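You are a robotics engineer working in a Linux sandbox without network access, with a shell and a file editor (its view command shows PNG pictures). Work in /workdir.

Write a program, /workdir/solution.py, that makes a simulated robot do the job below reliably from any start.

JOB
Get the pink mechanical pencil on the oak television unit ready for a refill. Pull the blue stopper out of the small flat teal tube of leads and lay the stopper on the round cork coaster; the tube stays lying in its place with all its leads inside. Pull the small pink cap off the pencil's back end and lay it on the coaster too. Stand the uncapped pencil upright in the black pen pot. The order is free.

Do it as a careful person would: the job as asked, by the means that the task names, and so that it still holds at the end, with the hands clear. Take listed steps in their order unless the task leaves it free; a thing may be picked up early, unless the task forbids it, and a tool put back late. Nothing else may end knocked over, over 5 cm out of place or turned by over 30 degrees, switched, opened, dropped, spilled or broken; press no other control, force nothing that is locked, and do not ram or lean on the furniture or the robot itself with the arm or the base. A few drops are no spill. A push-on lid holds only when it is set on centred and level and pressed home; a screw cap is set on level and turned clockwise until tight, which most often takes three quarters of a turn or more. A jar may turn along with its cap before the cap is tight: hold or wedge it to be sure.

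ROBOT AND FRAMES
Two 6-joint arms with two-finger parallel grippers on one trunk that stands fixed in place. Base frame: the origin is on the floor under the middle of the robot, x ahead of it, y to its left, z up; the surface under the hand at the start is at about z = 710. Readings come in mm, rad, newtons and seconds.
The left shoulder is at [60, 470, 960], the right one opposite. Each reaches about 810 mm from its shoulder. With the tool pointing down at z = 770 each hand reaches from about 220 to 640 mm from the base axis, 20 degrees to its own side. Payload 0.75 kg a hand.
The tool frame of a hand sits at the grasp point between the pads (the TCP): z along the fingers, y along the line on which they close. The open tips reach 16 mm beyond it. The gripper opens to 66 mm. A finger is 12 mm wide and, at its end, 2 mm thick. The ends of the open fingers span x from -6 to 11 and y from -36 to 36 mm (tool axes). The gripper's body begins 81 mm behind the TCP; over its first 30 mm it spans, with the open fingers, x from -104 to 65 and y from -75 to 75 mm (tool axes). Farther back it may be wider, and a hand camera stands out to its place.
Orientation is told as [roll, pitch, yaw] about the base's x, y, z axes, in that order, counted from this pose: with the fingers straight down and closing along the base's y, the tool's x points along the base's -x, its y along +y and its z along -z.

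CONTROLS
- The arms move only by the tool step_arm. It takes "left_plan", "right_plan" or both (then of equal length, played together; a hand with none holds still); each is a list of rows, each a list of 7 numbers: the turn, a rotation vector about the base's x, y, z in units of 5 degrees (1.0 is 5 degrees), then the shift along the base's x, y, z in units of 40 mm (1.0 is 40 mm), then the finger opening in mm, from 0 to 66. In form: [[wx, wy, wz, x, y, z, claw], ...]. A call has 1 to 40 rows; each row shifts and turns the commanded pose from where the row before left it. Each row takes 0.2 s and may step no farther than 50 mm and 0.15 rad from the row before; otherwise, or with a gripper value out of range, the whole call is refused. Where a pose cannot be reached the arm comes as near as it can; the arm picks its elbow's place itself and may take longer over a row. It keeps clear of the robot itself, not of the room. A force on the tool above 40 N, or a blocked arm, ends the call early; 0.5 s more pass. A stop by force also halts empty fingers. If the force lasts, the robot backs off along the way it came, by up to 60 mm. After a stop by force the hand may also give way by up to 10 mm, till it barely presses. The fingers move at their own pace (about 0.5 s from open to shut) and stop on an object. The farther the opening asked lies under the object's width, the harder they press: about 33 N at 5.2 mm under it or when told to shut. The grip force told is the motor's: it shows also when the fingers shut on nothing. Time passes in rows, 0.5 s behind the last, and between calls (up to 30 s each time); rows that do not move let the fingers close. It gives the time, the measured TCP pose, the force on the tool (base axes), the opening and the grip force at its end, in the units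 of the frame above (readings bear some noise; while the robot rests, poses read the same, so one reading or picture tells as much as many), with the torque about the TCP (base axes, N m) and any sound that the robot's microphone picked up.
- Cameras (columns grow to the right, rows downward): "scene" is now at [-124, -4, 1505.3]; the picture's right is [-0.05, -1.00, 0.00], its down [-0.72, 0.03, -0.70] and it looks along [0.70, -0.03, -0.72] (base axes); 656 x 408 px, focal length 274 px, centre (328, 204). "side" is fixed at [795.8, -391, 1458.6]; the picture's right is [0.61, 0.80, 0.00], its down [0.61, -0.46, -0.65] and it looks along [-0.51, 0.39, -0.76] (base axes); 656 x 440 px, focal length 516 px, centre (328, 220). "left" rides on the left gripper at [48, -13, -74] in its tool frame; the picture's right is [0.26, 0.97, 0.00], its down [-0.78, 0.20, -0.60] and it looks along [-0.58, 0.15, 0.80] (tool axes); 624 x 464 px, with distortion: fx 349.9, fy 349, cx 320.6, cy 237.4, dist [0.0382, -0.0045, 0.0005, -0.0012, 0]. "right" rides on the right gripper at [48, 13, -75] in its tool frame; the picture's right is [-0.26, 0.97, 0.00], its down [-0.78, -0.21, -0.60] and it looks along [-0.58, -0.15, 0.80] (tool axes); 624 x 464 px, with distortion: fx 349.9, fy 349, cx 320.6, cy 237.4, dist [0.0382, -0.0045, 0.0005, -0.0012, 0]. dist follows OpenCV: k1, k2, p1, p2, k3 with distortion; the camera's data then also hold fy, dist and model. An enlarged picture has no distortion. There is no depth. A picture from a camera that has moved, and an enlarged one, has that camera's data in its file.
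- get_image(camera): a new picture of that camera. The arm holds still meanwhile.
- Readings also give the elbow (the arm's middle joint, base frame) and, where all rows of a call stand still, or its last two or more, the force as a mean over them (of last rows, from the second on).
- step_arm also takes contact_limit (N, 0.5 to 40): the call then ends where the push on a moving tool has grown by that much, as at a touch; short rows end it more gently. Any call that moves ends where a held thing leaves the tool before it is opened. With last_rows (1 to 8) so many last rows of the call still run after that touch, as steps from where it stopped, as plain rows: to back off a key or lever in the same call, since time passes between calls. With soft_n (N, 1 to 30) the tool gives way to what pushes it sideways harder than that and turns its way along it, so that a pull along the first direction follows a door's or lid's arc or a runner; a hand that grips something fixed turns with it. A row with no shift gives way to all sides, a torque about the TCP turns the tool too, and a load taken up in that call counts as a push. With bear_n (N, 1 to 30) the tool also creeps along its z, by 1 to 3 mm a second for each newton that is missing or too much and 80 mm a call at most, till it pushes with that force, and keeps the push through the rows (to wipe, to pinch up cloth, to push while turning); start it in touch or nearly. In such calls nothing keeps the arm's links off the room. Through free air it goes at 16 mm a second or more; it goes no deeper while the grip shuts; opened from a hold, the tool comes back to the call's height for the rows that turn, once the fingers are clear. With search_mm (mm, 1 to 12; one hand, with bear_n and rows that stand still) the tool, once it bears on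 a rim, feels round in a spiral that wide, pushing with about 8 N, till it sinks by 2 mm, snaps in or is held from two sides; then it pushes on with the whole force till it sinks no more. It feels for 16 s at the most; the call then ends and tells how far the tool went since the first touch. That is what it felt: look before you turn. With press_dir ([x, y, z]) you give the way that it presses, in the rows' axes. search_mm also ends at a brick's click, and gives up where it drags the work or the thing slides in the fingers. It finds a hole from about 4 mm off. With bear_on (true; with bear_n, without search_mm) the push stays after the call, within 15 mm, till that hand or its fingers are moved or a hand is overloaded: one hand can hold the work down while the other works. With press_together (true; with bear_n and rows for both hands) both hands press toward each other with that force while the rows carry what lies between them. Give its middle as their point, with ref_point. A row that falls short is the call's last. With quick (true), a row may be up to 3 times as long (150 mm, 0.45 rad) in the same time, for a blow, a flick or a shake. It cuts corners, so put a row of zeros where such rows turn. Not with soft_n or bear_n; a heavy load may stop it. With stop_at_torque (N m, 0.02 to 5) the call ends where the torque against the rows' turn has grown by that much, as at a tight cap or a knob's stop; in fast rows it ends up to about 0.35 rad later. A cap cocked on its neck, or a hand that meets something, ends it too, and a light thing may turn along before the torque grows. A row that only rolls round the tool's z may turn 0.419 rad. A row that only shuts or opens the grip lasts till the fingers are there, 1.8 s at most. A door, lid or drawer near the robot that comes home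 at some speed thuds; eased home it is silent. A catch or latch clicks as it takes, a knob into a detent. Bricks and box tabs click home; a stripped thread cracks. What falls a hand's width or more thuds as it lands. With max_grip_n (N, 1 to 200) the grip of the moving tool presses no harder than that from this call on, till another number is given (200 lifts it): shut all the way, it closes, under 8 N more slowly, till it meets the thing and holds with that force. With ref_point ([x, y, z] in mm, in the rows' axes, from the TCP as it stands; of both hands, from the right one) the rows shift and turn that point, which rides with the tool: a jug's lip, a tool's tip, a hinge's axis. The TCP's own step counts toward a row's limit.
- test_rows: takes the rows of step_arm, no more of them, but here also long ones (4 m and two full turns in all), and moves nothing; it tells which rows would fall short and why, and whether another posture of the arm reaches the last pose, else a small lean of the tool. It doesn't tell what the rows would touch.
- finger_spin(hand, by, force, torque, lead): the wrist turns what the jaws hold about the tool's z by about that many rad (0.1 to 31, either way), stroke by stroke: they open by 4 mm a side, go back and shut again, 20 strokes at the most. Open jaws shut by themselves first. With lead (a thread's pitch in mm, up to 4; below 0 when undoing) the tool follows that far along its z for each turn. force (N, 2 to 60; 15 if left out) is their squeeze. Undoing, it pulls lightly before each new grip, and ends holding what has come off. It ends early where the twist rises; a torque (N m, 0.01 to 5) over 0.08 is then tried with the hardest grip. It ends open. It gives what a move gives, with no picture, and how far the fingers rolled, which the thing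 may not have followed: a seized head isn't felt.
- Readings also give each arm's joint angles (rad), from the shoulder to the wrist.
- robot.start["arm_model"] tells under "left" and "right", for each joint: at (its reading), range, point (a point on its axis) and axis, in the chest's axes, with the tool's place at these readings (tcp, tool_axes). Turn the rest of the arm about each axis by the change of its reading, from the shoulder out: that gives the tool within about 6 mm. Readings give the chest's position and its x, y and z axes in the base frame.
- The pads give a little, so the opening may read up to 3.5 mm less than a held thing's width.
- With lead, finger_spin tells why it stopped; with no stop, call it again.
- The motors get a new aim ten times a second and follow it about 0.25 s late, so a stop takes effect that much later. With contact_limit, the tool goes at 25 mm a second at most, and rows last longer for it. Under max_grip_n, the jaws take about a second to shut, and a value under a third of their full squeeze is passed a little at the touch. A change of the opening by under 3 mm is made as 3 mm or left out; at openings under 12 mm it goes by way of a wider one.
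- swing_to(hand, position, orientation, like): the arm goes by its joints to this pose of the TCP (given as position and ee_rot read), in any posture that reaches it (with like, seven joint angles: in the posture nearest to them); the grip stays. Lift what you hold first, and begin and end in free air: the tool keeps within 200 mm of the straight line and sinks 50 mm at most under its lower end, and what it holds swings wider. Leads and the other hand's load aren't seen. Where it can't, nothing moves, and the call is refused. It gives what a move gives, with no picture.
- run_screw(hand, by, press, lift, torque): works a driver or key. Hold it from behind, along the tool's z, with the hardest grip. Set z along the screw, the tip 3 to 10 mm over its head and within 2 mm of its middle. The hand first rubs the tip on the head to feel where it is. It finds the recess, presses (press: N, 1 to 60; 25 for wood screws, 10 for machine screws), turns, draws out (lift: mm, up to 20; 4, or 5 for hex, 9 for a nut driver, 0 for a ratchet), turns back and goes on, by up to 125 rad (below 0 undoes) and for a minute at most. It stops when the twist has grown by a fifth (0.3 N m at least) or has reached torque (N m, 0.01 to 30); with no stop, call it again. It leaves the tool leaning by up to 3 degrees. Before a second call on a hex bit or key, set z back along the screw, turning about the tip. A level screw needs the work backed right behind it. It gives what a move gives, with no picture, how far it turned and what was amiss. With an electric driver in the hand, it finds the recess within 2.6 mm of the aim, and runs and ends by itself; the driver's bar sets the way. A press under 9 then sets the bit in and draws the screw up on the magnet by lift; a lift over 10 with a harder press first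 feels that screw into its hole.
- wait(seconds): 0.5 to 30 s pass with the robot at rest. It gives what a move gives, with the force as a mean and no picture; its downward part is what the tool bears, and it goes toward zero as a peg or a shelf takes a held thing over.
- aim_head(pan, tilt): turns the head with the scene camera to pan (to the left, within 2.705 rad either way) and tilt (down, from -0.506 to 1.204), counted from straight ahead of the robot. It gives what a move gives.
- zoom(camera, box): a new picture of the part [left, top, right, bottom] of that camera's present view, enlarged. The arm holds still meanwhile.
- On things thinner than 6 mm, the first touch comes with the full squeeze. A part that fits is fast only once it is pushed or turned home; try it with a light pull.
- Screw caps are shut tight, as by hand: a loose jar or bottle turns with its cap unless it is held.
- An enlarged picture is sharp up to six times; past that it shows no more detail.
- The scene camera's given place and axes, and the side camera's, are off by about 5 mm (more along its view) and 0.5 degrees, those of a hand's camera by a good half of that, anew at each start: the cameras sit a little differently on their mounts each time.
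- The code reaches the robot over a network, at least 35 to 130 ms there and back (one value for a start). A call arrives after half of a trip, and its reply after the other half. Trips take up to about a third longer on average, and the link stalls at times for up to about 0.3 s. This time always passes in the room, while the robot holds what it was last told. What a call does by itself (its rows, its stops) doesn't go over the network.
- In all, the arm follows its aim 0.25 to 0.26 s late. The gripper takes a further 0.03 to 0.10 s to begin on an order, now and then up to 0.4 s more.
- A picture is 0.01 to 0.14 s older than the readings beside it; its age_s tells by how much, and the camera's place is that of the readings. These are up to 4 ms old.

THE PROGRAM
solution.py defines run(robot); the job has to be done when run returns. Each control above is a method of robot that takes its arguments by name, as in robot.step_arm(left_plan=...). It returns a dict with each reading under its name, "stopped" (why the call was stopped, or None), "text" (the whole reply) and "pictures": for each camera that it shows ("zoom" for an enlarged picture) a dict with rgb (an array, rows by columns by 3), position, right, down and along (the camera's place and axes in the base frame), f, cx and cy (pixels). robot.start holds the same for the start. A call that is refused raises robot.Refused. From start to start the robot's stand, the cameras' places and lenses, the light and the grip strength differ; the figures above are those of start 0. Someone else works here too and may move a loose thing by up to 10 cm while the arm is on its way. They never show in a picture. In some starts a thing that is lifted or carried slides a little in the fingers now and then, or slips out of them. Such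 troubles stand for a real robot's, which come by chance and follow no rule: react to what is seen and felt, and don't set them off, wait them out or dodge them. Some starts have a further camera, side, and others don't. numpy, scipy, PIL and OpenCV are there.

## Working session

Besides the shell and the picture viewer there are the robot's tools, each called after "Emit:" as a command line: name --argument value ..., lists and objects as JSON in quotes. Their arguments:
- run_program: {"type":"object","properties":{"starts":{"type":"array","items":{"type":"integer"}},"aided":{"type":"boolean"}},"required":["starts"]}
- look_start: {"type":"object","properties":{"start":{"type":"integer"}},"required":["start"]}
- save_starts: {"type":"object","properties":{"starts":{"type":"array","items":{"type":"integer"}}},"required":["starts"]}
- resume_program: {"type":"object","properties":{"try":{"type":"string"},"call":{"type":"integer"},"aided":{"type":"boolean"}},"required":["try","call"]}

Start 0 reads:
clock: 0.0
left_position: [337.1, 109.7, 1039.0]
left_ee_rot: [0.01, 0.007, 0.0]
left_contact_force: [0.1, 1.1, -0.3]
left_torque: [0.03, 0.01, -0.02]
left_opening: 66.0
left_grasp_force: 0.0
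left_joint angles: [0.916, 0.346, 0.0, 1.171, 0.0, 1.639, 0.915]
left_elbow: [156.0, 345.1, 1222.1]
right_position: [297.8, -191.7, 1103.6]
right_ee_rot: [-0.007, 0.004, 0.0]
right_contact_force: [0.3, -0.1, 0.2]
right_torque: [-0.03, -0.05, -0.04]
right_opening: 66.0
right_grasp_force: 0.1
right_joint angles: [0.864, 0.04, 0.0, 1.377, -0.002, 1.733, 0.862]
right_elbow: [105.9, -416.0, 1257.0]
chest position: [-0.2, 0.1, 960.2]
chest axes: [[1.0, 0.0, 0.0], [0.0, 1.0, 0.0], [0.0, 0.0, 1.0]]
head pan, tilt: [-0.047, 0.799]
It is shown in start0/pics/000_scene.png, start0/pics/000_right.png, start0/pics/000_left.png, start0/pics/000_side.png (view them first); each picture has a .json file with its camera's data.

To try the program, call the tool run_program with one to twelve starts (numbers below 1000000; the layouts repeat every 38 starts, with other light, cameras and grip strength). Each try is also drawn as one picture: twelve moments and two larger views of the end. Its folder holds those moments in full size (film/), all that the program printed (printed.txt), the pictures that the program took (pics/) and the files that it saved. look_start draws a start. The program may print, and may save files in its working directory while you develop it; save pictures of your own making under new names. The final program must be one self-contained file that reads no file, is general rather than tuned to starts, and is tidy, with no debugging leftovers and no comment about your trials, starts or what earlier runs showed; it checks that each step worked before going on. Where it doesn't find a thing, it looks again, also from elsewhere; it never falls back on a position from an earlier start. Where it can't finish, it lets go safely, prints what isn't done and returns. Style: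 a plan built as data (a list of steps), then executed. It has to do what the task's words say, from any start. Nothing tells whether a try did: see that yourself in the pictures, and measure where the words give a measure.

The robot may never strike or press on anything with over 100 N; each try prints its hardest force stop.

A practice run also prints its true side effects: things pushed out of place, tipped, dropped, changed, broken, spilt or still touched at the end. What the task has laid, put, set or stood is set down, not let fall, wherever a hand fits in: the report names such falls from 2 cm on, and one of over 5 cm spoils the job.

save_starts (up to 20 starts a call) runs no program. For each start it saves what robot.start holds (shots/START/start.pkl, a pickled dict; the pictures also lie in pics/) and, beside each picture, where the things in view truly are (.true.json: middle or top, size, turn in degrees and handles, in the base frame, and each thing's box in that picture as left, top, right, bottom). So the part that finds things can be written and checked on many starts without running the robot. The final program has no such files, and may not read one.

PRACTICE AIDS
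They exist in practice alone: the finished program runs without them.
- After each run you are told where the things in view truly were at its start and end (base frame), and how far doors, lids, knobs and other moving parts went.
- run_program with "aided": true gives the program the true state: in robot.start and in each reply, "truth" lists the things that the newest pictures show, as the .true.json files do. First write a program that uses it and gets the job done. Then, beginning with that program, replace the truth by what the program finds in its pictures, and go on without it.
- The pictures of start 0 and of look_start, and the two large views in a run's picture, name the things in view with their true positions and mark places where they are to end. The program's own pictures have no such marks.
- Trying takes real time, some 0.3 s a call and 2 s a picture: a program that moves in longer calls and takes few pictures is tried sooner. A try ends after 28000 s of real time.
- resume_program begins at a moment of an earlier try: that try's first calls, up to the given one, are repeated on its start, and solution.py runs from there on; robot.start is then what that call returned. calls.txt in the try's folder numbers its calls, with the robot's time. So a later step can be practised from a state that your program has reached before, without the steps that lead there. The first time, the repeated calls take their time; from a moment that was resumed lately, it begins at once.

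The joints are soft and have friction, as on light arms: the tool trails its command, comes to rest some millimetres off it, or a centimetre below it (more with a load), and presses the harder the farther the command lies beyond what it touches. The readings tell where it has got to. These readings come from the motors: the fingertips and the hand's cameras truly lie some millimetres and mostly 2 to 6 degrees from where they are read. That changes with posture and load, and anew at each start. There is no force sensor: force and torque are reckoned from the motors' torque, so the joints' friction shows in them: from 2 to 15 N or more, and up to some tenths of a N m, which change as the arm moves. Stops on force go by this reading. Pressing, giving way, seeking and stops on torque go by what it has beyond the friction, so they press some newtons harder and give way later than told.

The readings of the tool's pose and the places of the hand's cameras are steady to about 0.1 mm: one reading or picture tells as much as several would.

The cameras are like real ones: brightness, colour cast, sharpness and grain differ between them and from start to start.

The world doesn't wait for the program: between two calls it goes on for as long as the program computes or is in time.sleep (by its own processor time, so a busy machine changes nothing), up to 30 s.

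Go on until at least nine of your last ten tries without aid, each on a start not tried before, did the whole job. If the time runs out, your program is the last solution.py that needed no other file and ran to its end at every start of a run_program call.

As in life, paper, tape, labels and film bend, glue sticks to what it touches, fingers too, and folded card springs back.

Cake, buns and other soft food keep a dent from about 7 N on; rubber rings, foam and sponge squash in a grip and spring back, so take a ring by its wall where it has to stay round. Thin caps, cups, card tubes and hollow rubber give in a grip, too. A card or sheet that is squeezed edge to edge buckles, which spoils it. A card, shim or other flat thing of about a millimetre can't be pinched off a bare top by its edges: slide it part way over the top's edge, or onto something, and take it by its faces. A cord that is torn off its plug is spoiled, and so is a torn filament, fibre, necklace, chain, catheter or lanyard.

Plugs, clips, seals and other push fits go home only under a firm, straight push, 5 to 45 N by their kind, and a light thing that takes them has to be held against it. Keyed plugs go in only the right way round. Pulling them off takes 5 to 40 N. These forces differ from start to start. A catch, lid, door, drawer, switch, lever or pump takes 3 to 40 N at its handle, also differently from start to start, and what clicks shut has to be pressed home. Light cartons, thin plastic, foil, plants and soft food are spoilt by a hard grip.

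```bash
cd /workdir; ls -laR . | head -50; cat start0/pics/*.json; nproc; python3 -V
```

```text
.:
total 16
drwxr-xr-x  4 agent agent 4096 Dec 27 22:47 .
drwxr-xr-x 22 root  root  4096 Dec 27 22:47 ..
drwxr-xr-x  2 agent agent 4096 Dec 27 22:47 pics
drwxr-xr-x  3 agent agent 4096 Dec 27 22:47 start0

./pics:
total 8
drwxr-xr-x 2 agent agent 4096 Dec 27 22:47 .
drwxr-xr-x 4 agent agent 4096 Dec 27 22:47 ..

./start0:
total 12
drwxr-xr-x 3 agent agent 4096 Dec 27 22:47 .
drwxr-xr-x 4 agent agent 4096 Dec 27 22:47 ..
drwxr-xr-x 2 agent agent 4096 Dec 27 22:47 pics

./start0/pics:
total 1396
drwxr-xr-x 2 agent agent   4096 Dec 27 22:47 .
drwxr-xr-x 3 agent agent   4096 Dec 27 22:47 ..
-rw-r--r-- 1 agent agent    273 Jan  1  1970 000_left.json
-rw-r--r-- 1 agent agent 350741 Jan  1  1970 000_left.png
-rw-r--r-- 1 agent agent    278 Jan  1  1970 000_right.json
-rw-r--r-- 1 agent agent 352552 Jan  1  1970 000_right.png
-rw-r--r-- 1 agent agent    196 Jan  1  1970 000_scene.json
-rw-r--r-- 1 agent agent 305278 Jan  1  1970 000_scene.png
-rw-r--r-- 1 agent agent    195 Jan  1  1970 000_side.json
-rw-r--r-- 1 agent agent 385305 Jan  1  1970 000_side.png
{"position": [289.2, 96.0, 1114.5], "right": [-0.2563, 0.9666, 0.012], "down": [0.7797, 0.1994, 0.5936], "along": [0.5712, 0.1615, -0.8047], "f": 349.9, "cx": 320.6, "cy": 237.4, "fy": 349.0, "dist": [0.0382, -0.0045, 0.0005, -0.0012, 0], "model": "radial", "age_s": 0.037}{"position": [250.4, -178.8, 1178.4], "right": [0.2545, 0.9671, -0.0077], "down": [0.7782, -0.2001, 0.5954], "along": [0.5743, -0.1574, -0.8034], "f": 349.9, "cx": 320.6, "cy": 237.4, "fy": 349.0, "dist": [0.0382, -0.0045, 0.0005, -0.0012, 0], "model": "radial", "age_s": 0.047}{"position": [-124.0, -4.0, 1505.3], "right": [-0.0476, -0.9989, 0.0], "down": [-0.7162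, 0.0341, -0.6971], "along": [0.6963, -0.0332, -0.717], "f": 274.0, "cx": 328.0, "cy": 204.0, "age_s": 0.036}{"position": [795.8, -391.0, 1458.6], "right": [0.6051, 0.7962, 0.0], "down": [0.6079, -0.462, -0.6457], "along": [-0.5141, 0.3907, -0.7636], "f": 516.1, "cx": 328.0, "cy": 220.0, "age_s": 0.041}2
Python 3.13.15
```

View /workdir/start0/pics/000_scene.png

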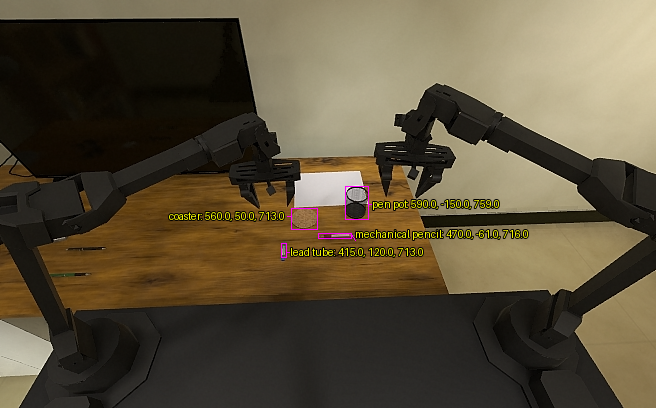

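View /workdir/start0/pics/000_right.png

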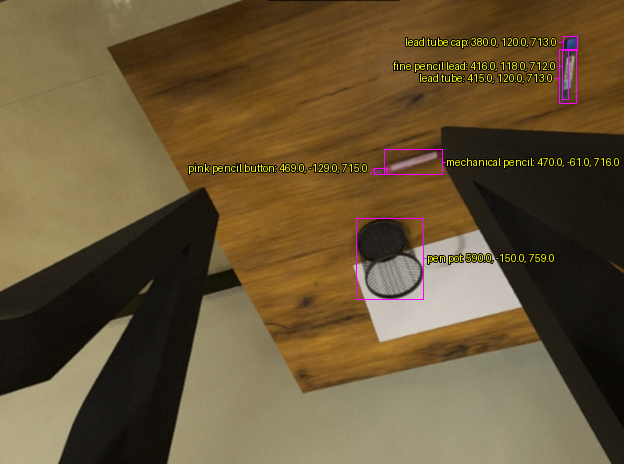

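View /workdir/start0/pics/000_left.png

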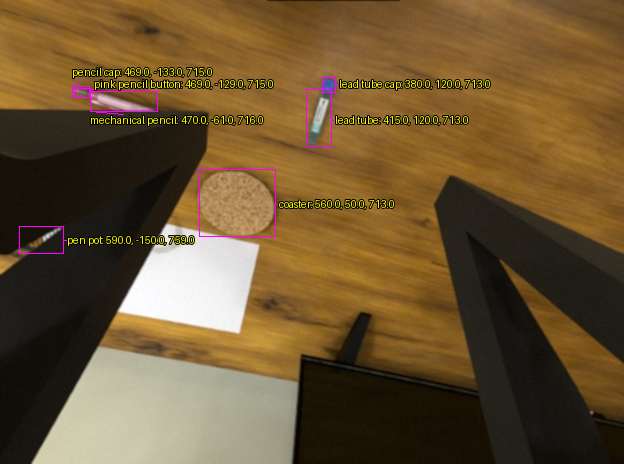

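View /workdir/start0/pics/000_side.png

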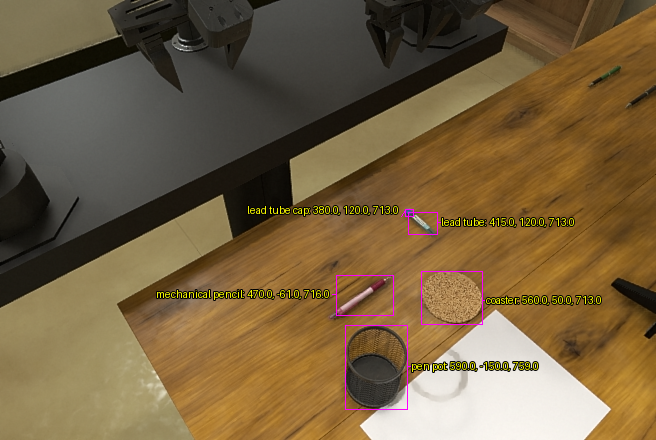

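Emit:
save_starts --starts '[0,1,2,3,4,5,6,7,8,9,10,11,12,13,14,15,16,17,18,19]'

```text
shots/0: start.pkl, pics/000_scene.true.json, pics/000_right.true.json, pics/000_left.true.json, pics/000_side.true.json
shots/1: start.pkl, pics/000_scene.true.json, pics/000_right.true.json, pics/000_left.true.json, pics/000_side.true.json
shots/2: start.pkl, pics/000_scene.true.json, pics/000_right.true.json, pics/000_left.true.json, pics/000_side.true.json
shots/3: start.pkl, pics/000_scene.true.json, pics/000_right.true.json, pics/000_left.true.json, pics/000_side.true.json
shots/4: start.pkl, pics/000_scene.true.json, pics/000_right.true.json, pics/000_left.true.json, pics/000_side.true.json
shots/5: start.pkl, pics/000_scene.true.json, pics/000_right.true.json, pics/000_left.true.json, pics/000_side.true.json
shots/6: start.pkl, pics/000_scene.true.json, pics/000_right.true.json, pics/000_left.true.json, pics/000_side.true.json
shots/7: start.pkl, pics/000_scene.true.json, pics/000_right.true.json, pics/000_left.true.json, pics/000_side.true.json
shots/8: start.pkl, pics/000_scene.true.json, pics/000_right.true.json, pics/000_left.true.json, pics/000_side.true.json
shots/9: start.pkl, pics/000_scene.true.json, pics/000_right.true.json, pics/000_left.true.json, pics/000_side.true.json
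shots/10: start.pkl, pics/000_scene.true.json, pics/000_right.true.json, pics/000_left.true.json, pics/000_side.true.json
shots/11: start.pkl, pics/000_scene.true.json, pics/000_right.true.json, pics/000_left.true.json, pics/000_side.true.json
shots/12: start.pkl, pics/000_scene.true.json, pics/000_right.true.json, pics/000_left.true.json, pics/000_side.true.json
shots/13: start.pkl, pics/000_scene.true.json, pics/000_right.true.json, pics/000_left.true.json, pics/000_side.true.json
shots/14: start.pkl, pics/000_scene.true.json, pics/000_right.true.json, pics/000_left.true.json, pics/000_side.true.json
shots/15: start.pkl, pics/000_scene.true.json, pics/000_right.true.json, pics/000_left.true.json, pics/000_side.true.json
shots/16: start.pkl, pics/000_scene.true.json, pics/000_right.true.json, pics/000_left.true.json, pics/000_side.true.json
shots/17: start.pkl, pics/000_scene.true.json, pics/000_right.true.json, pics/000_left.true.json, pics/000_side.true.json
shots/18: start.pkl, pics/000_scene.true.json, pics/000_right.true.json, pics/000_left.true.json, pics/000_side.true.json
shots/19: start.pkl, pics/000_scene.true.json, pics/000_right.true.json, pics/000_left.true.json, pics/000_side.true.json
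```

```bash
cd /workdir; ls -R shots/0 shots/1; cat shots/0/pics/*.true.json; python3 -c "
import pickle
s=pickle.load(open('shots/0/start.pkl','rb'))
for k,v in s.items():
    if k=='pictures':
        for c,p in v.items(): print(c,{a:(b if a!='rgb' else b.shape) for a,b in p.items()})
    else: print(k,repr(v))
"
```

```text
shots/0:
pics
start.pkl

shots/0/pics:
000_left.json
000_left.png
000_left.true.json
000_right.json
000_right.png
000_right.true.json
000_scene.json
000_scene.png
000_scene.true.json
000_side.json
000_side.png
000_side.true.json

shots/1:
pics
start.pkl

shots/1/pics:
000_left.json
000_left.png
000_left.true.json
000_right.json
000_right.png
000_right.true.json
000_scene.json
000_scene.png
000_scene.true.json
000_side.json
000_side.png
000_side.true.json
{"time_s": 0.0, "things": [{"name": "lead tube", "centre": [415.0, 120.0, 713.0], "size": [12.0, 6.0, 71.0], "yaw": -90.0, "tilt": 90, "foot_top_z": [710.0, 716.0], "box": [306, 89, 331, 146]}, {"name": "pink pencil button", "centre": [469.0, -129.0, 715.0], "handles": [[470.0, -140.0, 715.0]], "moves": "slides", "axis": [0.0, 1.0, 0.01], "now": -0.0, "shut_open": [0.0, 3.0], "box": [75, 88, 90, 97]}, {"name": "mechanical pencil", "centre": [470.0, -61.0, 716.0], "size": [13.0, 11.0, 122.0], "yaw": 0.0, "tilt": 90, "foot_top_z": [708.0, 723.0], "box": [90, 91, 157, 111]}, {"name": "pen pot", "centre": [590.0, -150.0, 759.0], "size": [80.0, 80.0, 98.0], "yaw": -90.0, "tilt": 0, "foot_top_z": [710.0, 808.0], "box": [19, 226, 63, 253]}, {"name": "lead tube cap", "centre": [380.0, 120.0, 713.0], "size": [12.0, 6.0, 11.0], "yaw": -90.0, "tilt": 90, "foot_top_z": [710.0, 716.0], "box": [322, 77, 335, 92]}, {"name": "fine pencil lead", "centre": [416.0, 118.0, 712.0], "size": [1.0, 1.0, 60.0], "yaw": -90.0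, "tilt": 90, "foot_top_z": [712.0, 712.0]}, {"name": "coaster", "centre": [560.0, 50.0, 713.0], "size": [100.0, 100.0, 6.0], "yaw": -90.0, "tilt": 0, "foot_top_z": [710.0, 716.0], "box": [199, 169, 275, 236]}, {"name": "pencil cap", "centre": [469.0, -133.0, 715.0], "size": [8.0, 8.0, 14.0], "yaw": 0.0, "tilt": 90, "foot_top_z": [710.0, 720.0], "box": [72, 86, 89, 97]}]}{"time_s": 0.0, "things": [{"name": "lead tube", "centre": [415.0, 120.0, 713.0], "size": [12.0, 6.0, 71.0], "yaw": -90.0, "tilt": 90, "foot_top_z": [710.0, 716.0], "box": [559, 49, 576, 103]}, {"name": "pink pencil button", "centre": [469.0, -129.0, 715.0], "handles": [[470.0, -140.0, 715.0]], "moves": "slides", "axis": [0.0, 1.0, 0.01], "now": -0.0, "shut_open": [0.0, 3.0], "box": [374, 168, 386, 174]}, {"name": "mechanical pencil", "centre": [470.0, -61.0, 716.0], "size": [13.0, 11.0, 122.0], "yaw": 0.0, "tilt": 90, "foot_top_z": [708.0, 723.0], "box": [384, 149, 442, 174]}, {"name": "pen pot", "centre": [590.0, -150.0, 759.0], "size": [80.0, 80.0, 98.0], "yaw": -90.0, "tilt": 0, "foot_top_z": [710.0, 808.0], "box": [356, 218, 423, 299]}, {"name": "lead tube cap", "centre": [380.0, 120.0, 713.0], "size": [12.0, 6.0, 11.0], "yaw": -90.0, "tilt": 90, "foot_top_z": [710.0, 716.0], "box": [563, 36, 577, 50]}, {"name": "fine pencil lead", "centre": [416.0, 118.0, 712.0], "size": [1.0, 1.0, 60.0], "yaw": -90.0, "tilt": 90, "foot_top_z": [712.0, 712.0], "box": [562, 50, 568, 99]}, {"name": "coaster", "centre": [560.0, 50.0, 713.0], "size": [100.0, 100.0, 6.0], "yaw": -90.0, "tilt": 0, "foot_top_z": [710.0, 716.0]}, {"name": "pencil cap", "centre": [469.0, -133.0, 715.0], "size": [8.0, 8.0, 14.0], "yaw": 0.0, "tilt": 90, "foot_top_z": [710.0, 720.0]}]}{"time_s": 0.0, "things": [{"name": "lead tube", "centre":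 [415.0, 120.0, 713.0], "size": [12.0, 6.0, 71.0], "yaw": -90.0, "tilt": 90, "foot_top_z": [710.0, 716.0], "box": [281, 243, 286, 257]}, {"name": "pink pencil button", "centre": [469.0, -129.0, 715.0], "handles": [[470.0, -140.0, 715.0]], "moves": "slides", "axis": [0.0, 1.0, 0.01], "now": -0.0, "shut_open": [0.0, 3.0]}, {"name": "mechanical pencil", "centre": [470.0, -61.0, 716.0], "size": [13.0, 11.0, 122.0], "yaw": 0.0, "tilt": 90, "foot_top_z": [708.0, 723.0], "box": [318, 233, 351, 238]}, {"name": "pen pot", "centre": [590.0, -150.0, 759.0], "size": [80.0, 80.0, 98.0], "yaw": -90.0, "tilt": 0, "foot_top_z": [710.0, 808.0], "box": [345, 186, 368, 219]}, {"name": "lead tube cap", "centre": [380.0, 120.0, 713.0], "size": [12.0, 6.0, 11.0], "yaw": -90.0, "tilt": 90, "foot_top_z": [710.0, 716.0]}, {"name": "fine pencil lead", "centre": [416.0, 118.0, 712.0], "size": [1.0, 1.0, 60.0], "yaw": -90.0, "tilt": 90, "foot_top_z": [712.0, 712.0]}, {"name": "coaster", "centre": [560.0, 50.0, 713.0], "size": [100.0, 100.0, 6.0], "yaw": -90.0, "tilt": 0, "foot_top_z": [710.0, 716.0], "box": [291, 208, 317, 229]}, {"name": "pencil cap", "centre": [469.0, -133.0, 715.0], "size": [8.0, 8.0, 14.0], "yaw": 0.0, "tilt": 90, "foot_top_z": [710.0, 720.0]}]}{"time_s": 0.0, "things": [{"name": "lead tube", "centre": [415.0, 120.0, 713.0], "size": [12.0, 6.0, 71.0], "yaw": -90.0, "tilt": 90, "foot_top_z": [710.0, 716.0], "box": [408, 212, 437, 234]}, {"name": "pink pencil button", "centre": [469.0, -129.0, 715.0], "handles": [[470.0, -140.0, 715.0]], "moves": "slides", "axis": [0.0, 1.0, 0.01], "now": -0.0, "shut_open": [0.0, 3.0]}, {"name": "mechanical pencil", "centre": [470.0, -61.0, 716.0], "size": [13.0, 11.0, 122.0], "yaw": 0.0, "tilt": 90, "foot_top_z": [708.0, 723.0], "box": [336, 275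, 393, 315]}, {"name": "pen pot", "centre": [590.0, -150.0, 759.0], "size": [80.0, 80.0, 98.0], "yaw": -90.0, "tilt": 0, "foot_top_z": [710.0, 808.0], "box": [345, 325, 407, 409]}, {"name": "lead tube cap", "centre": [380.0, 120.0, 713.0], "size": [12.0, 6.0, 11.0], "yaw": -90.0, "tilt": 90, "foot_top_z": [710.0, 716.0], "box": [405, 209, 413, 216]}, {"name": "fine pencil lead", "centre": [416.0, 118.0, 712.0], "size": [1.0, 1.0, 60.0], "yaw": -90.0, "tilt": 90, "foot_top_z": [712.0, 712.0]}, {"name": "coaster", "centre": [560.0, 50.0, 713.0], "size": [100.0, 100.0, 6.0], "yaw": -90.0, "tilt": 0, "foot_top_z": [710.0, 716.0], "box": [421, 271, 482, 324]}, {"name": "pencil cap", "centre": [469.0, -133.0, 715.0], "size": [8.0, 8.0, 14.0], "yaw": 0.0, "tilt": 90, "foot_top_z": [710.0, 720.0]}]}stopped None
text 'clock: 0.0\nleft_position: [337.1, 109.7, 1039.0]\nleft_ee_rot: [0.01, 0.007, 0.0]\nleft_contact_force: [0.1, 1.1, -0.3]\nleft_torque: [0.03, 0.01, -0.02]\nleft_opening: 66.0\nleft_grasp_force: 0.0\nleft_joint angles: [0.916, 0.346, 0.0, 1.171, 0.0, 1.639, 0.915]\nleft_elbow: [156.0, 345.1, 1222.1]\nright_position: [297.8, -191.7, 1103.6]\nright_ee_rot: [-0.007, 0.004, 0.0]\nright_contact_force: [0.3, -0.1, 0.2]\nright_torque: [-0.03, -0.05, -0.04]\nright_opening: 66.0\nright_grasp_force: 0.1\nright_joint angles: [0.864, 0.04, 0.0, 1.377, -0.002, 1.733, 0.862]\nright_elbow: [105.9, -416.0, 1257.0]\nchest position: [-0.2, 0.1, 960.2]\nchest axes: [[1.0, 0.0, 0.0], [0.0, 1.0, 0.0], [0.0, 0.0, 1.0]]\nhead pan, tilt: [-0.047, 0.799]'
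clock 0.0
left_position [337.1, 109.7, 1039.0]
left_ee_rot [0.01, 0.007, 0.0]
left_contact_force [0.1, 1.1, -0.3]
left_torque [0.03, 0.01, -0.02]
left_opening 66.0
left_grasp_force 0.0
left_joint angles [0.916, 0.346, 0.0, 1.171, 0.0, 1.639, 0.915]
left_elbow [156.0, 345.1, 1222.1]
right_position [297.8, -191.7, 1103.6]
right_ee_rot [-0.007, 0.004, 0.0]
right_contact_force [0.3, -0.1, 0.2]
right_torque [-0.03, -0.05, -0.04]
right_opening 66.0
right_grasp_force 0.1
right_joint angles [0.864, 0.04, 0.0, 1.377, -0.002, 1.733, 0.862]
right_elbow [105.9, -416.0, 1257.0]
chest position [-0.2, 0.1, 960.2]
chest axes [[1.0, 0.0, 0.0], [0.0, 1.0, 0.0], [0.0, 0.0, 1.0]]
head pan, tilt [-0.047, 0.799]
scene {'position': array([-124. ,   -4. , 1505.3]), 'right': array([-0.0476, -0.9989,  0.    ]), 'down': array([-0.7162,  0.0341, -0.6971]), 'along': array([ 0.6963, -0.0332, -0.717 ]), 'f': 274.0, 'cx': 328.0, 'cy': 204.0, 'age_s': 0.036, 'rgb': (408, 656, 3)}
right {'position': array([ 250.4, -178.8, 1178.4]), 'right': array([ 0.2545,  0.9671, -0.0077]), 'down': array([ 0.7782, -0.2001,  0.5954]), 'along': array([ 0.5743, -0.1574, -0.8034]), 'f': 349.9, 'cx': 320.6, 'cy': 237.4, 'fy': 349.0, 'dist': array([ 0.0382, -0.0045,  0.0005, -0.0012,  0.    ]), 'model': 'radial', 'age_s': 0.047, 'rgb': (464, 624, 3)}
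left {'position': array([ 289.2,   96. , 1114.5]), 'right': array([-0.2563,  0.9666,  0.012 ]), 'down': array([0.7797, 0.1994, 0.5936]), 'along': array([ 0.5712,  0.1615, -0.8047]), 'f': 349.9, 'cx': 320.6, 'cy': 237.4, 'fy': 349.0, 'dist': array([ 0.0382, -0.0045,  0.0005, -0.0012,  0.    ]), 'model': 'radial', 'age_s': 0.037, 'rgb': (464, 624, 3)}
side {'position': array([ 795.8, -391. , 1458.6]), 'right': array([0.6051, 0.7962, 0.    ]), 'down': array([ 0.6079, -0.462 , -0.6457]), 'along': array([-0.5141,  0.3907, -0.7636]), 'f': 516.1, 'cx': 328.0, 'cy': 220.0, 'age_s': 0.041, 'rgb': (440, 656, 3)}
arm_model {'left': {'at': [0.9156, 0.34523, 0.0, 1.17024, -0.00052, 1.63904, 0.9142], 'range': [[-3.05433, 3.05433], [-1.81514, 1.22173], [0.0, 0.0], [0.03491, 3.10669], [-3.05433, 3.05433], [-1.8326, 2.19911], [-3.05433, 3.05433]], 'point': [[60.0, 470.0, -48.0], [60.0, 470.0, 0.0], [60.0, 470.0, 0.0], [156.0, 345.1, 262.2], [277.7, 186.7, 273.2], [338.5, 107.6, 278.7], [337.7, 108.7, 174.0]], 'axis': [[0.0, 0.0, -1.0], [0.7929, 0.6094, 0.0], [0.0, 0.0, 0.0], [0.7929, 0.6094, 0.0], [-0.6084, 0.7917, -0.0553], [0.7929, 0.6094, 0.0005], [0.0075, -0.0106, 0.9999]], 'slides': [False, False, False, False, False, False, False], 'tcp': [337.1, 109.7, 79.0], 'tool_axes': [[-1.0, 0.0005, 0.0067], [0.0006, 0.9999, 0.0105], [-0.0067, 0.0106, -0.9999]]}, 'right': {'at': [0.86411, 0.03927, 0.0, 1.37759, -0.0014, 1.73259, 0.86272], 'range': [[-3.05433, 3.05433], [-1.81514, 1.22173], [0.0, 0.0], [0.03491, 3.10669], [-3.05433, 3.05433], [-1.8326, 2.19911], [-3.05433, 3.05433]], 'point': [[60.0, -470.0, -48.1], [60.0, -470.0, 0.0], [60.0, -470.0, 0.0], [106.3, -415.8, 297.4], [234.6, -265.5, 328.1], [298.8, -190.3, 343.4], [298.4, -191.0, 238.7]], 'axis': [[0.0, 0.0, 1.0], [-0.7606, 0.6493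, 0.0], [0.0, 0.0, 0.0], [-0.7606, 0.6493, 0.0], [0.6416, 0.7516, 0.1533], [-0.7604, 0.6494, -0.0014], [-0.0041, -0.0069, -1.0]], 'slides': [False, False, False, False, False, False, False], 'tcp': [298.0, -191.7, 143.7], 'tool_axes': [[-1.0, -0.0004, 0.0033], [-0.0004, 1.0, -0.0069], [-0.0033, -0.0069, -1.0]]}}
```

Emit:
save_starts --starts '[20,21,22,23,24,25,26,27,28,29,30,31,32,33,34,35,36,37]'

```text
shots/20: start.pkl, pics/000_scene.true.json, pics/000_right.true.json, pics/000_left.true.json, pics/000_side.true.json
shots/21: start.pkl, pics/000_scene.true.json, pics/000_right.true.json, pics/000_left.true.json, pics/000_side.true.json
shots/22: start.pkl, pics/000_scene.true.json, pics/000_right.true.json, pics/000_left.true.json, pics/000_side.true.json
shots/23: start.pkl, pics/000_scene.true.json, pics/000_right.true.json, pics/000_left.true.json, pics/000_side.true.json
shots/24: start.pkl, pics/000_scene.true.json, pics/000_right.true.json, pics/000_left.true.json, pics/000_side.true.json
shots/25: start.pkl, pics/000_scene.true.json, pics/000_right.true.json, pics/000_left.true.json, pics/000_side.true.json
shots/26: start.pkl, pics/000_scene.true.json, pics/000_right.true.json, pics/000_left.true.json, pics/000_side.true.json
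shots/27: start.pkl, pics/000_scene.true.json, pics/000_right.true.json, pics/000_left.true.json, pics/000_side.true.json
shots/28: start.pkl, pics/000_scene.true.json, pics/000_right.true.json, pics/000_left.true.json, pics/000_side.true.json
shots/29: start.pkl, pics/000_scene.true.json, pics/000_right.true.json, pics/000_left.true.json, pics/000_side.true.json
shots/30: start.pkl, pics/000_scene.true.json, pics/000_right.true.json, pics/000_left.true.json, pics/000_side.true.json
shots/31: start.pkl, pics/000_scene.true.json, pics/000_right.true.json, pics/000_left.true.json, pics/000_side.true.json
shots/32: start.pkl, pics/000_scene.true.json, pics/000_right.true.json, pics/000_left.true.json, pics/000_side.true.json
shots/33: start.pkl, pics/000_scene.true.json, pics/000_right.true.json, pics/000_left.true.json, pics/000_side.true.json
shots/34: start.pkl, pics/000_scene.true.json, pics/000_right.true.json, pics/000_left.true.json, pics/000_side.true.json
shots/35: start.pkl, pics/000_scene.true.json, pics/000_right.true.json, pics/000_left.true.json, pics/000_side.true.json
shots/36: start.pkl, pics/000_scene.true.json, pics/000_right.true.json, pics/000_left.true.json, pics/000_side.true.json
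shots/37: start.pkl, pics/000_scene.true.json, pics/000_right.true.json, pics/000_left.true.json, pics/000_side.true.json
```

```bash
cd /workdir; mkdir -p dev; cat > dev/summ.py <<'E'
import pickle,json,glob,numpy as np
from PIL import Image
for n in range(38):
    s=pickle.load(open(f'shots/{n}/start.pkl','rb'))
    T={}
    for f in glob.glob(f'shots/{n}/pics/*.true.json'):
        for t in json.load(open(f))['things']: T[t['name']]=t
    def c(k): 
        return tuple(int(x) for x in T[k]['centre']) if k in T else None
    def ang(a,b):
        if a in T and b in T:
            d=np.array(T[a]['centre'])-T[b]['centre']; return int(np.degrees(np.arctan2(d[1],d[0])))
    print(n,'tube',c('lead tube'),ang('lead tube cap','lead tube'),'pen',c('mechanical pencil'),ang('pencil cap','mechanical pencil'),'pot',c('pen pot'),'coaster',c('coaster'),'side' in s['pictures'],[k for k in T if k not in ('lead tube','lead tube cap','mechanical pencil','pencil cap','pen pot','coaster','fine pencil lead','pink pencil button')], [T[k]['size'] for k in ('lead tube','mechanical pencil','pen pot','coaster')])
ims=[Image.open(f'shots/{n}/pics/000_scene.png') for n in range(38)]
for k in range(0,38,12):
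    W=Image.new('RGB',(656*3,408*4))
    for i,im in enumerate(ims[k:k+12]): W.paste(im,((i%3)*656,(i//3)*408))
    W.save(f'dev/scenes{k}.png')
E
python3 dev/summ.py
```

```text
0 tube (415, 120, 713) 180 pen (470, -61, 716) -90 pot (590, -150, 759) coaster (560, 50, 713) True [] [[12.0, 6.0, 71.0], [13.0, 11.0, 122.0], [80.0, 80.0, 98.0], [100.0, 100.0, 6.0]]Traceback (most recent call last):
  File "/workdir/dev/summ.py", line 13, in <module>
    print(n,'tube',c('lead tube'),ang('lead tube cap','lead tube'),'pen',c('mechanical pencil'),ang('pencil cap','mechanical pencil'),'pot',c('pen pot'),'coaster',c('coaster'),'side' in s['pictures'],[k for k in T if k not in ('lead tube','lead tube cap','mechanical pencil','pencil cap','pen pot','coaster','fine pencil lead','pink pencil button')], [T[k]['size'] for k in ('lead tube','mechanical pencil','pen pot','coaster')])
                                                                                                                                                                                                                                                                                                                                                                ~^^^
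KeyError: 'coaster'
```

```bash
cd /workdir; sed -i "s/\[T\[k\]\['size'\] for k in ('lead tube','mechanical pencil','pen pot','coaster')\]/[T[k]['size'] for k in ('lead tube','mechanical pencil','pen pot','coaster') if k in T]/" dev/summ.py; python3 dev/summ.py
```

```text
0 tube (415, 120, 713) 180 pen (470, -61, 716) -90 pot (590, -150, 759) coaster (560, 50, 713) True [] [[12.0, 6.0, 71.0], [13.0, 11.0, 122.0], [80.0, 80.0, 98.0], [100.0, 100.0, 6.0]]
1 tube (465, 170, 713) 180 pen (520, -11, 716) None pot (640, -100, 759) coaster None True [] [[12.0, 6.0, 71.0], [13.0, 11.0, 122.0], [80.0, 80.0, 98.0]]
2 tube (515, 120, 713) 180 pen (570, -61, 716) None pot (690, -150, 759) coaster (660, 50, 713) True [] [[12.0, 6.0, 71.0], [13.0, 11.0, 122.0], [80.0, 80.0, 98.0], [100.0, 100.0, 6.0]]
3 tube (465, 120, 713) 180 pen (520, -61, 716) None pot (640, -150, 759) coaster (610, 50, 713) True [] [[12.0, 6.0, 71.0], [13.0, 11.0, 122.0], [80.0, 80.0, 98.0], [100.0, 100.0, 6.0]]
4 tube (415, 120, 713) 180 pen (470, -61, 716) None pot (590, -150, 759) coaster (560, 50, 713) True [] [[12.0, 6.0, 71.0], [13.0, 11.0, 122.0], [80.0, 80.0, 98.0], [100.0, 100.0, 6.0]]
5 tube (465, 170, 713) 180 pen (520, -11, 716) None pot (640, -100, 759) coaster (610, 100, 713) True [] [[12.0, 6.0, 71.0], [13.0, 11.0, 122.0], [80.0, 80.0, 98.0], [100.0, 100.0, 6.0]]
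6 tube (515, 120, 713) 180 pen (570, -61, 716) None pot (690, -150, 759) coaster None True [] [[12.0, 6.0, 71.0], [13.0, 11.0, 122.0], [80.0, 80.0, 98.0]]
7 tube (465, 120, 713) 180 pen (520, -61, 716) -90 pot (640, -150, 759) coaster None True [] [[12.0, 6.0, 71.0], [13.0, 11.0, 122.0], [80.0, 80.0, 98.0]]
8 tube (415, 120, 713) 180 pen (470, -61, 716) -90 pot (590, -150, 759) coaster (560, 50, 713) True [] [[12.0, 6.0, 71.0], [13.0, 11.0, 122.0], [80.0, 80.0, 98.0], [100.0, 100.0, 6.0]]
9 tube (465, 170, 713) 180 pen (520, -11, 716) None pot (640, -100, 759) coaster (610, 100, 713) True [] [[12.0, 6.0, 71.0], [13.0, 11.0, 122.0], [80.0, 80.0, 98.0], [100.0, 100.0, 6.0]]
10 tube (515, 120, 713) 180 pen (570, -61, 716) None pot (690, -150, 759) coaster None True [] [[12.0, 6.0, 71.0], [13.0, 11.0, 122.0], [80.0, 80.0, 98.0]]
11 tube (465, 120, 713) 180 pen (520, -61, 716) None pot (640, -150, 759) coaster (610, 50, 713) True [] [[12.0, 6.0, 71.0], [13.0, 11.0, 122.0], [80.0, 80.0, 98.0], [100.0, 100.0, 6.0]]
12 tube (415, 120, 713) 180 pen (470, -61, 716) -90 pot (590, -150, 759) coaster (560, 50, 713) True [] [[12.0, 6.0, 71.0], [13.0, 11.0, 122.0], [80.0, 80.0, 98.0], [100.0, 100.0, 6.0]]
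13 tube (465, 170, 713) 180 pen (520, -11, 716) -90 pot (640, -100, 759) coaster (610, 100, 713) True [] [[12.0, 6.0, 71.0], [13.0, 11.0, 122.0], [80.0, 80.0, 98.0], [100.0, 100.0, 6.0]]
14 tube (515, 120, 713) 180 pen (570, -61, 716) None pot (690, -150, 759) coaster (660, 50, 713) True [] [[12.0, 6.0, 71.0], [13.0, 11.0, 122.0], [80.0, 80.0, 98.0], [100.0, 100.0, 6.0]]
15 tube (465, 120, 713) 180 pen (520, -61, 716) -90 pot (640, -150, 759) coaster (610, 50, 713) True [] [[12.0, 6.0, 71.0], [13.0, 11.0, 122.0], [80.0, 80.0, 98.0], [100.0, 100.0, 6.0]]
16 tube (415, 120, 713) 180 pen (470, -61, 716) -90 pot (590, -150, 759) coaster (560, 50, 713) True [] [[12.0, 6.0, 71.0], [13.0, 11.0, 122.0], [80.0, 80.0, 98.0], [100.0, 100.0, 6.0]]
17 tube (465, 170, 713) 180 pen (520, -11, 716) -90 pot (640, -100, 759) coaster (610, 100, 713) True [] [[12.0, 6.0, 71.0], [13.0, 11.0, 122.0], [80.0, 80.0, 98.0], [100.0, 100.0, 6.0]]
18 tube (515, 120, 713) 180 pen (570, -61, 716) None pot (690, -150, 759) coaster (660, 50, 713) True [] [[12.0, 6.0, 71.0], [13.0, 11.0, 122.0], [80.0, 80.0, 98.0], [100.0, 100.0, 6.0]]
19 tube (465, 120, 713) 180 pen (520, -61, 716) None pot (640, -150, 759) coaster None True [] [[12.0, 6.0, 71.0], [13.0, 11.0, 122.0], [80.0, 80.0, 98.0]]
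20 tube (415, 120, 713) 180 pen (470, -61, 716) None pot (590, -150, 759) coaster (560, 50, 713) True [] [[12.0, 6.0, 71.0], [13.0, 11.0, 122.0], [80.0, 80.0, 98.0], [100.0, 100.0, 6.0]]
21 tube (465, 170, 713) 180 pen (520, -11, 716) None pot (640, -100, 759) coaster (610, 100, 713) True [] [[12.0, 6.0, 71.0], [13.0, 11.0, 122.0], [80.0, 80.0, 98.0], [100.0, 100.0, 6.0]]
22 tube (515, 120, 713) 180 pen (570, -61, 716) None pot (690, -150, 759) coaster None True [] [[12.0, 6.0, 71.0], [13.0, 11.0, 122.0], [80.0, 80.0, 98.0]]
23 tube (465, 120, 713) 180 pen (520, -61, 716) None pot (640, -150, 759) coaster (610, 50, 713) True [] [[12.0, 6.0, 71.0], [13.0, 11.0, 122.0], [80.0, 80.0, 98.0], [100.0, 100.0, 6.0]]
24 tube (515, 120, 713) 180 pen (570, -61, 716) None pot (690, -150, 759) coaster None True [] [[12.0, 6.0, 71.0], [13.0, 11.0, 122.0], [80.0, 80.0, 98.0]]
25 tube (465, 120, 713) 180 pen (520, -61, 716) None pot (640, -150, 759) coaster None True [] [[12.0, 6.0, 71.0], [13.0, 11.0, 122.0], [80.0, 80.0, 98.0]]
26 tube (515, 120, 713) 180 pen (570, -61, 716) None pot (690, -150, 759) coaster None True [] [[12.0, 6.0, 71.0], [13.0, 11.0, 122.0], [80.0, 80.0, 98.0]]
27 tube (465, 120, 713) 180 pen (520, -61, 716) -90 pot (640, -150, 759) coaster (610, 50, 713) True [] [[12.0, 6.0, 71.0], [13.0, 11.0, 122.0], [80.0, 80.0, 98.0], [100.0, 100.0, 6.0]]
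28 tube (465, 120, 713) 180 pen (520, -61, 716) -90 pot (640, -150, 759) coaster None True [] [[12.0, 6.0, 71.0], [13.0, 11.0, 122.0], [80.0, 80.0, 98.0]]
29 tube (465, 120, 713) 180 pen (520, -61, 716) None pot (640, -150, 759) coaster (610, 50, 713) True [] [[12.0, 6.0, 71.0], [13.0, 11.0, 122.0], [80.0, 80.0, 98.0], [100.0, 100.0, 6.0]]
30 tube (465, 120, 713) 180 pen (520, -61, 716) -90 pot (640, -150, 759) coaster (610, 50, 713) True [] [[12.0, 6.0, 71.0], [13.0, 11.0, 122.0], [80.0, 80.0, 98.0], [100.0, 100.0, 6.0]]
31 tube (465, 120, 713) 180 pen (520, -61, 716) None pot (640, -150, 759) coaster (610, 50, 713) True [] [[12.0, 6.0, 71.0], [13.0, 11.0, 122.0], [80.0, 80.0, 98.0], [100.0, 100.0, 6.0]]
32 tube (465, 120, 713) 180 pen (520, -61, 716) None pot (640, -150, 759) coaster (610, 50, 713) True [] [[12.0, 6.0, 71.0], [13.0, 11.0, 122.0], [80.0, 80.0, 98.0], [100.0, 100.0, 6.0]]
33 tube (465, 120, 713) 180 pen (520, -61, 716) None pot (640, -150, 759) coaster (610, 50, 713) True [] [[12.0, 6.0, 71.0], [13.0, 11.0, 122.0], [80.0, 80.0, 98.0], [100.0, 100.0, 6.0]]
34 tube (465, 120, 713) 180 pen (520, -61, 716) -90 pot (640, -150, 759) coaster (610, 50, 713) True [] [[12.0, 6.0, 71.0], [13.0, 11.0, 122.0], [80.0, 80.0, 98.0], [100.0, 100.0, 6.0]]
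35 tube (465, 120, 713) 180 pen (520, -61, 716) None pot (640, -150, 759) coaster (610, 50, 713) True [] [[12.0, 6.0, 71.0], [13.0, 11.0, 122.0], [80.0, 80.0, 98.0], [100.0, 100.0, 6.0]]
36 tube (465, 120, 713) 180 pen (520, -61, 716) None pot (640, -150, 759) coaster None True [] [[12.0, 6.0, 71.0], [13.0, 11.0, 122.0], [80.0, 80.0, 98.0]]
37 tube (465, 120, 713) 180 pen (520, -61, 716) -90 pot (640, -150, 759) coaster None True [] [[12.0, 6.0, 71.0], [13.0, 11.0, 122.0], [80.0, 80.0, 98.0]]
```

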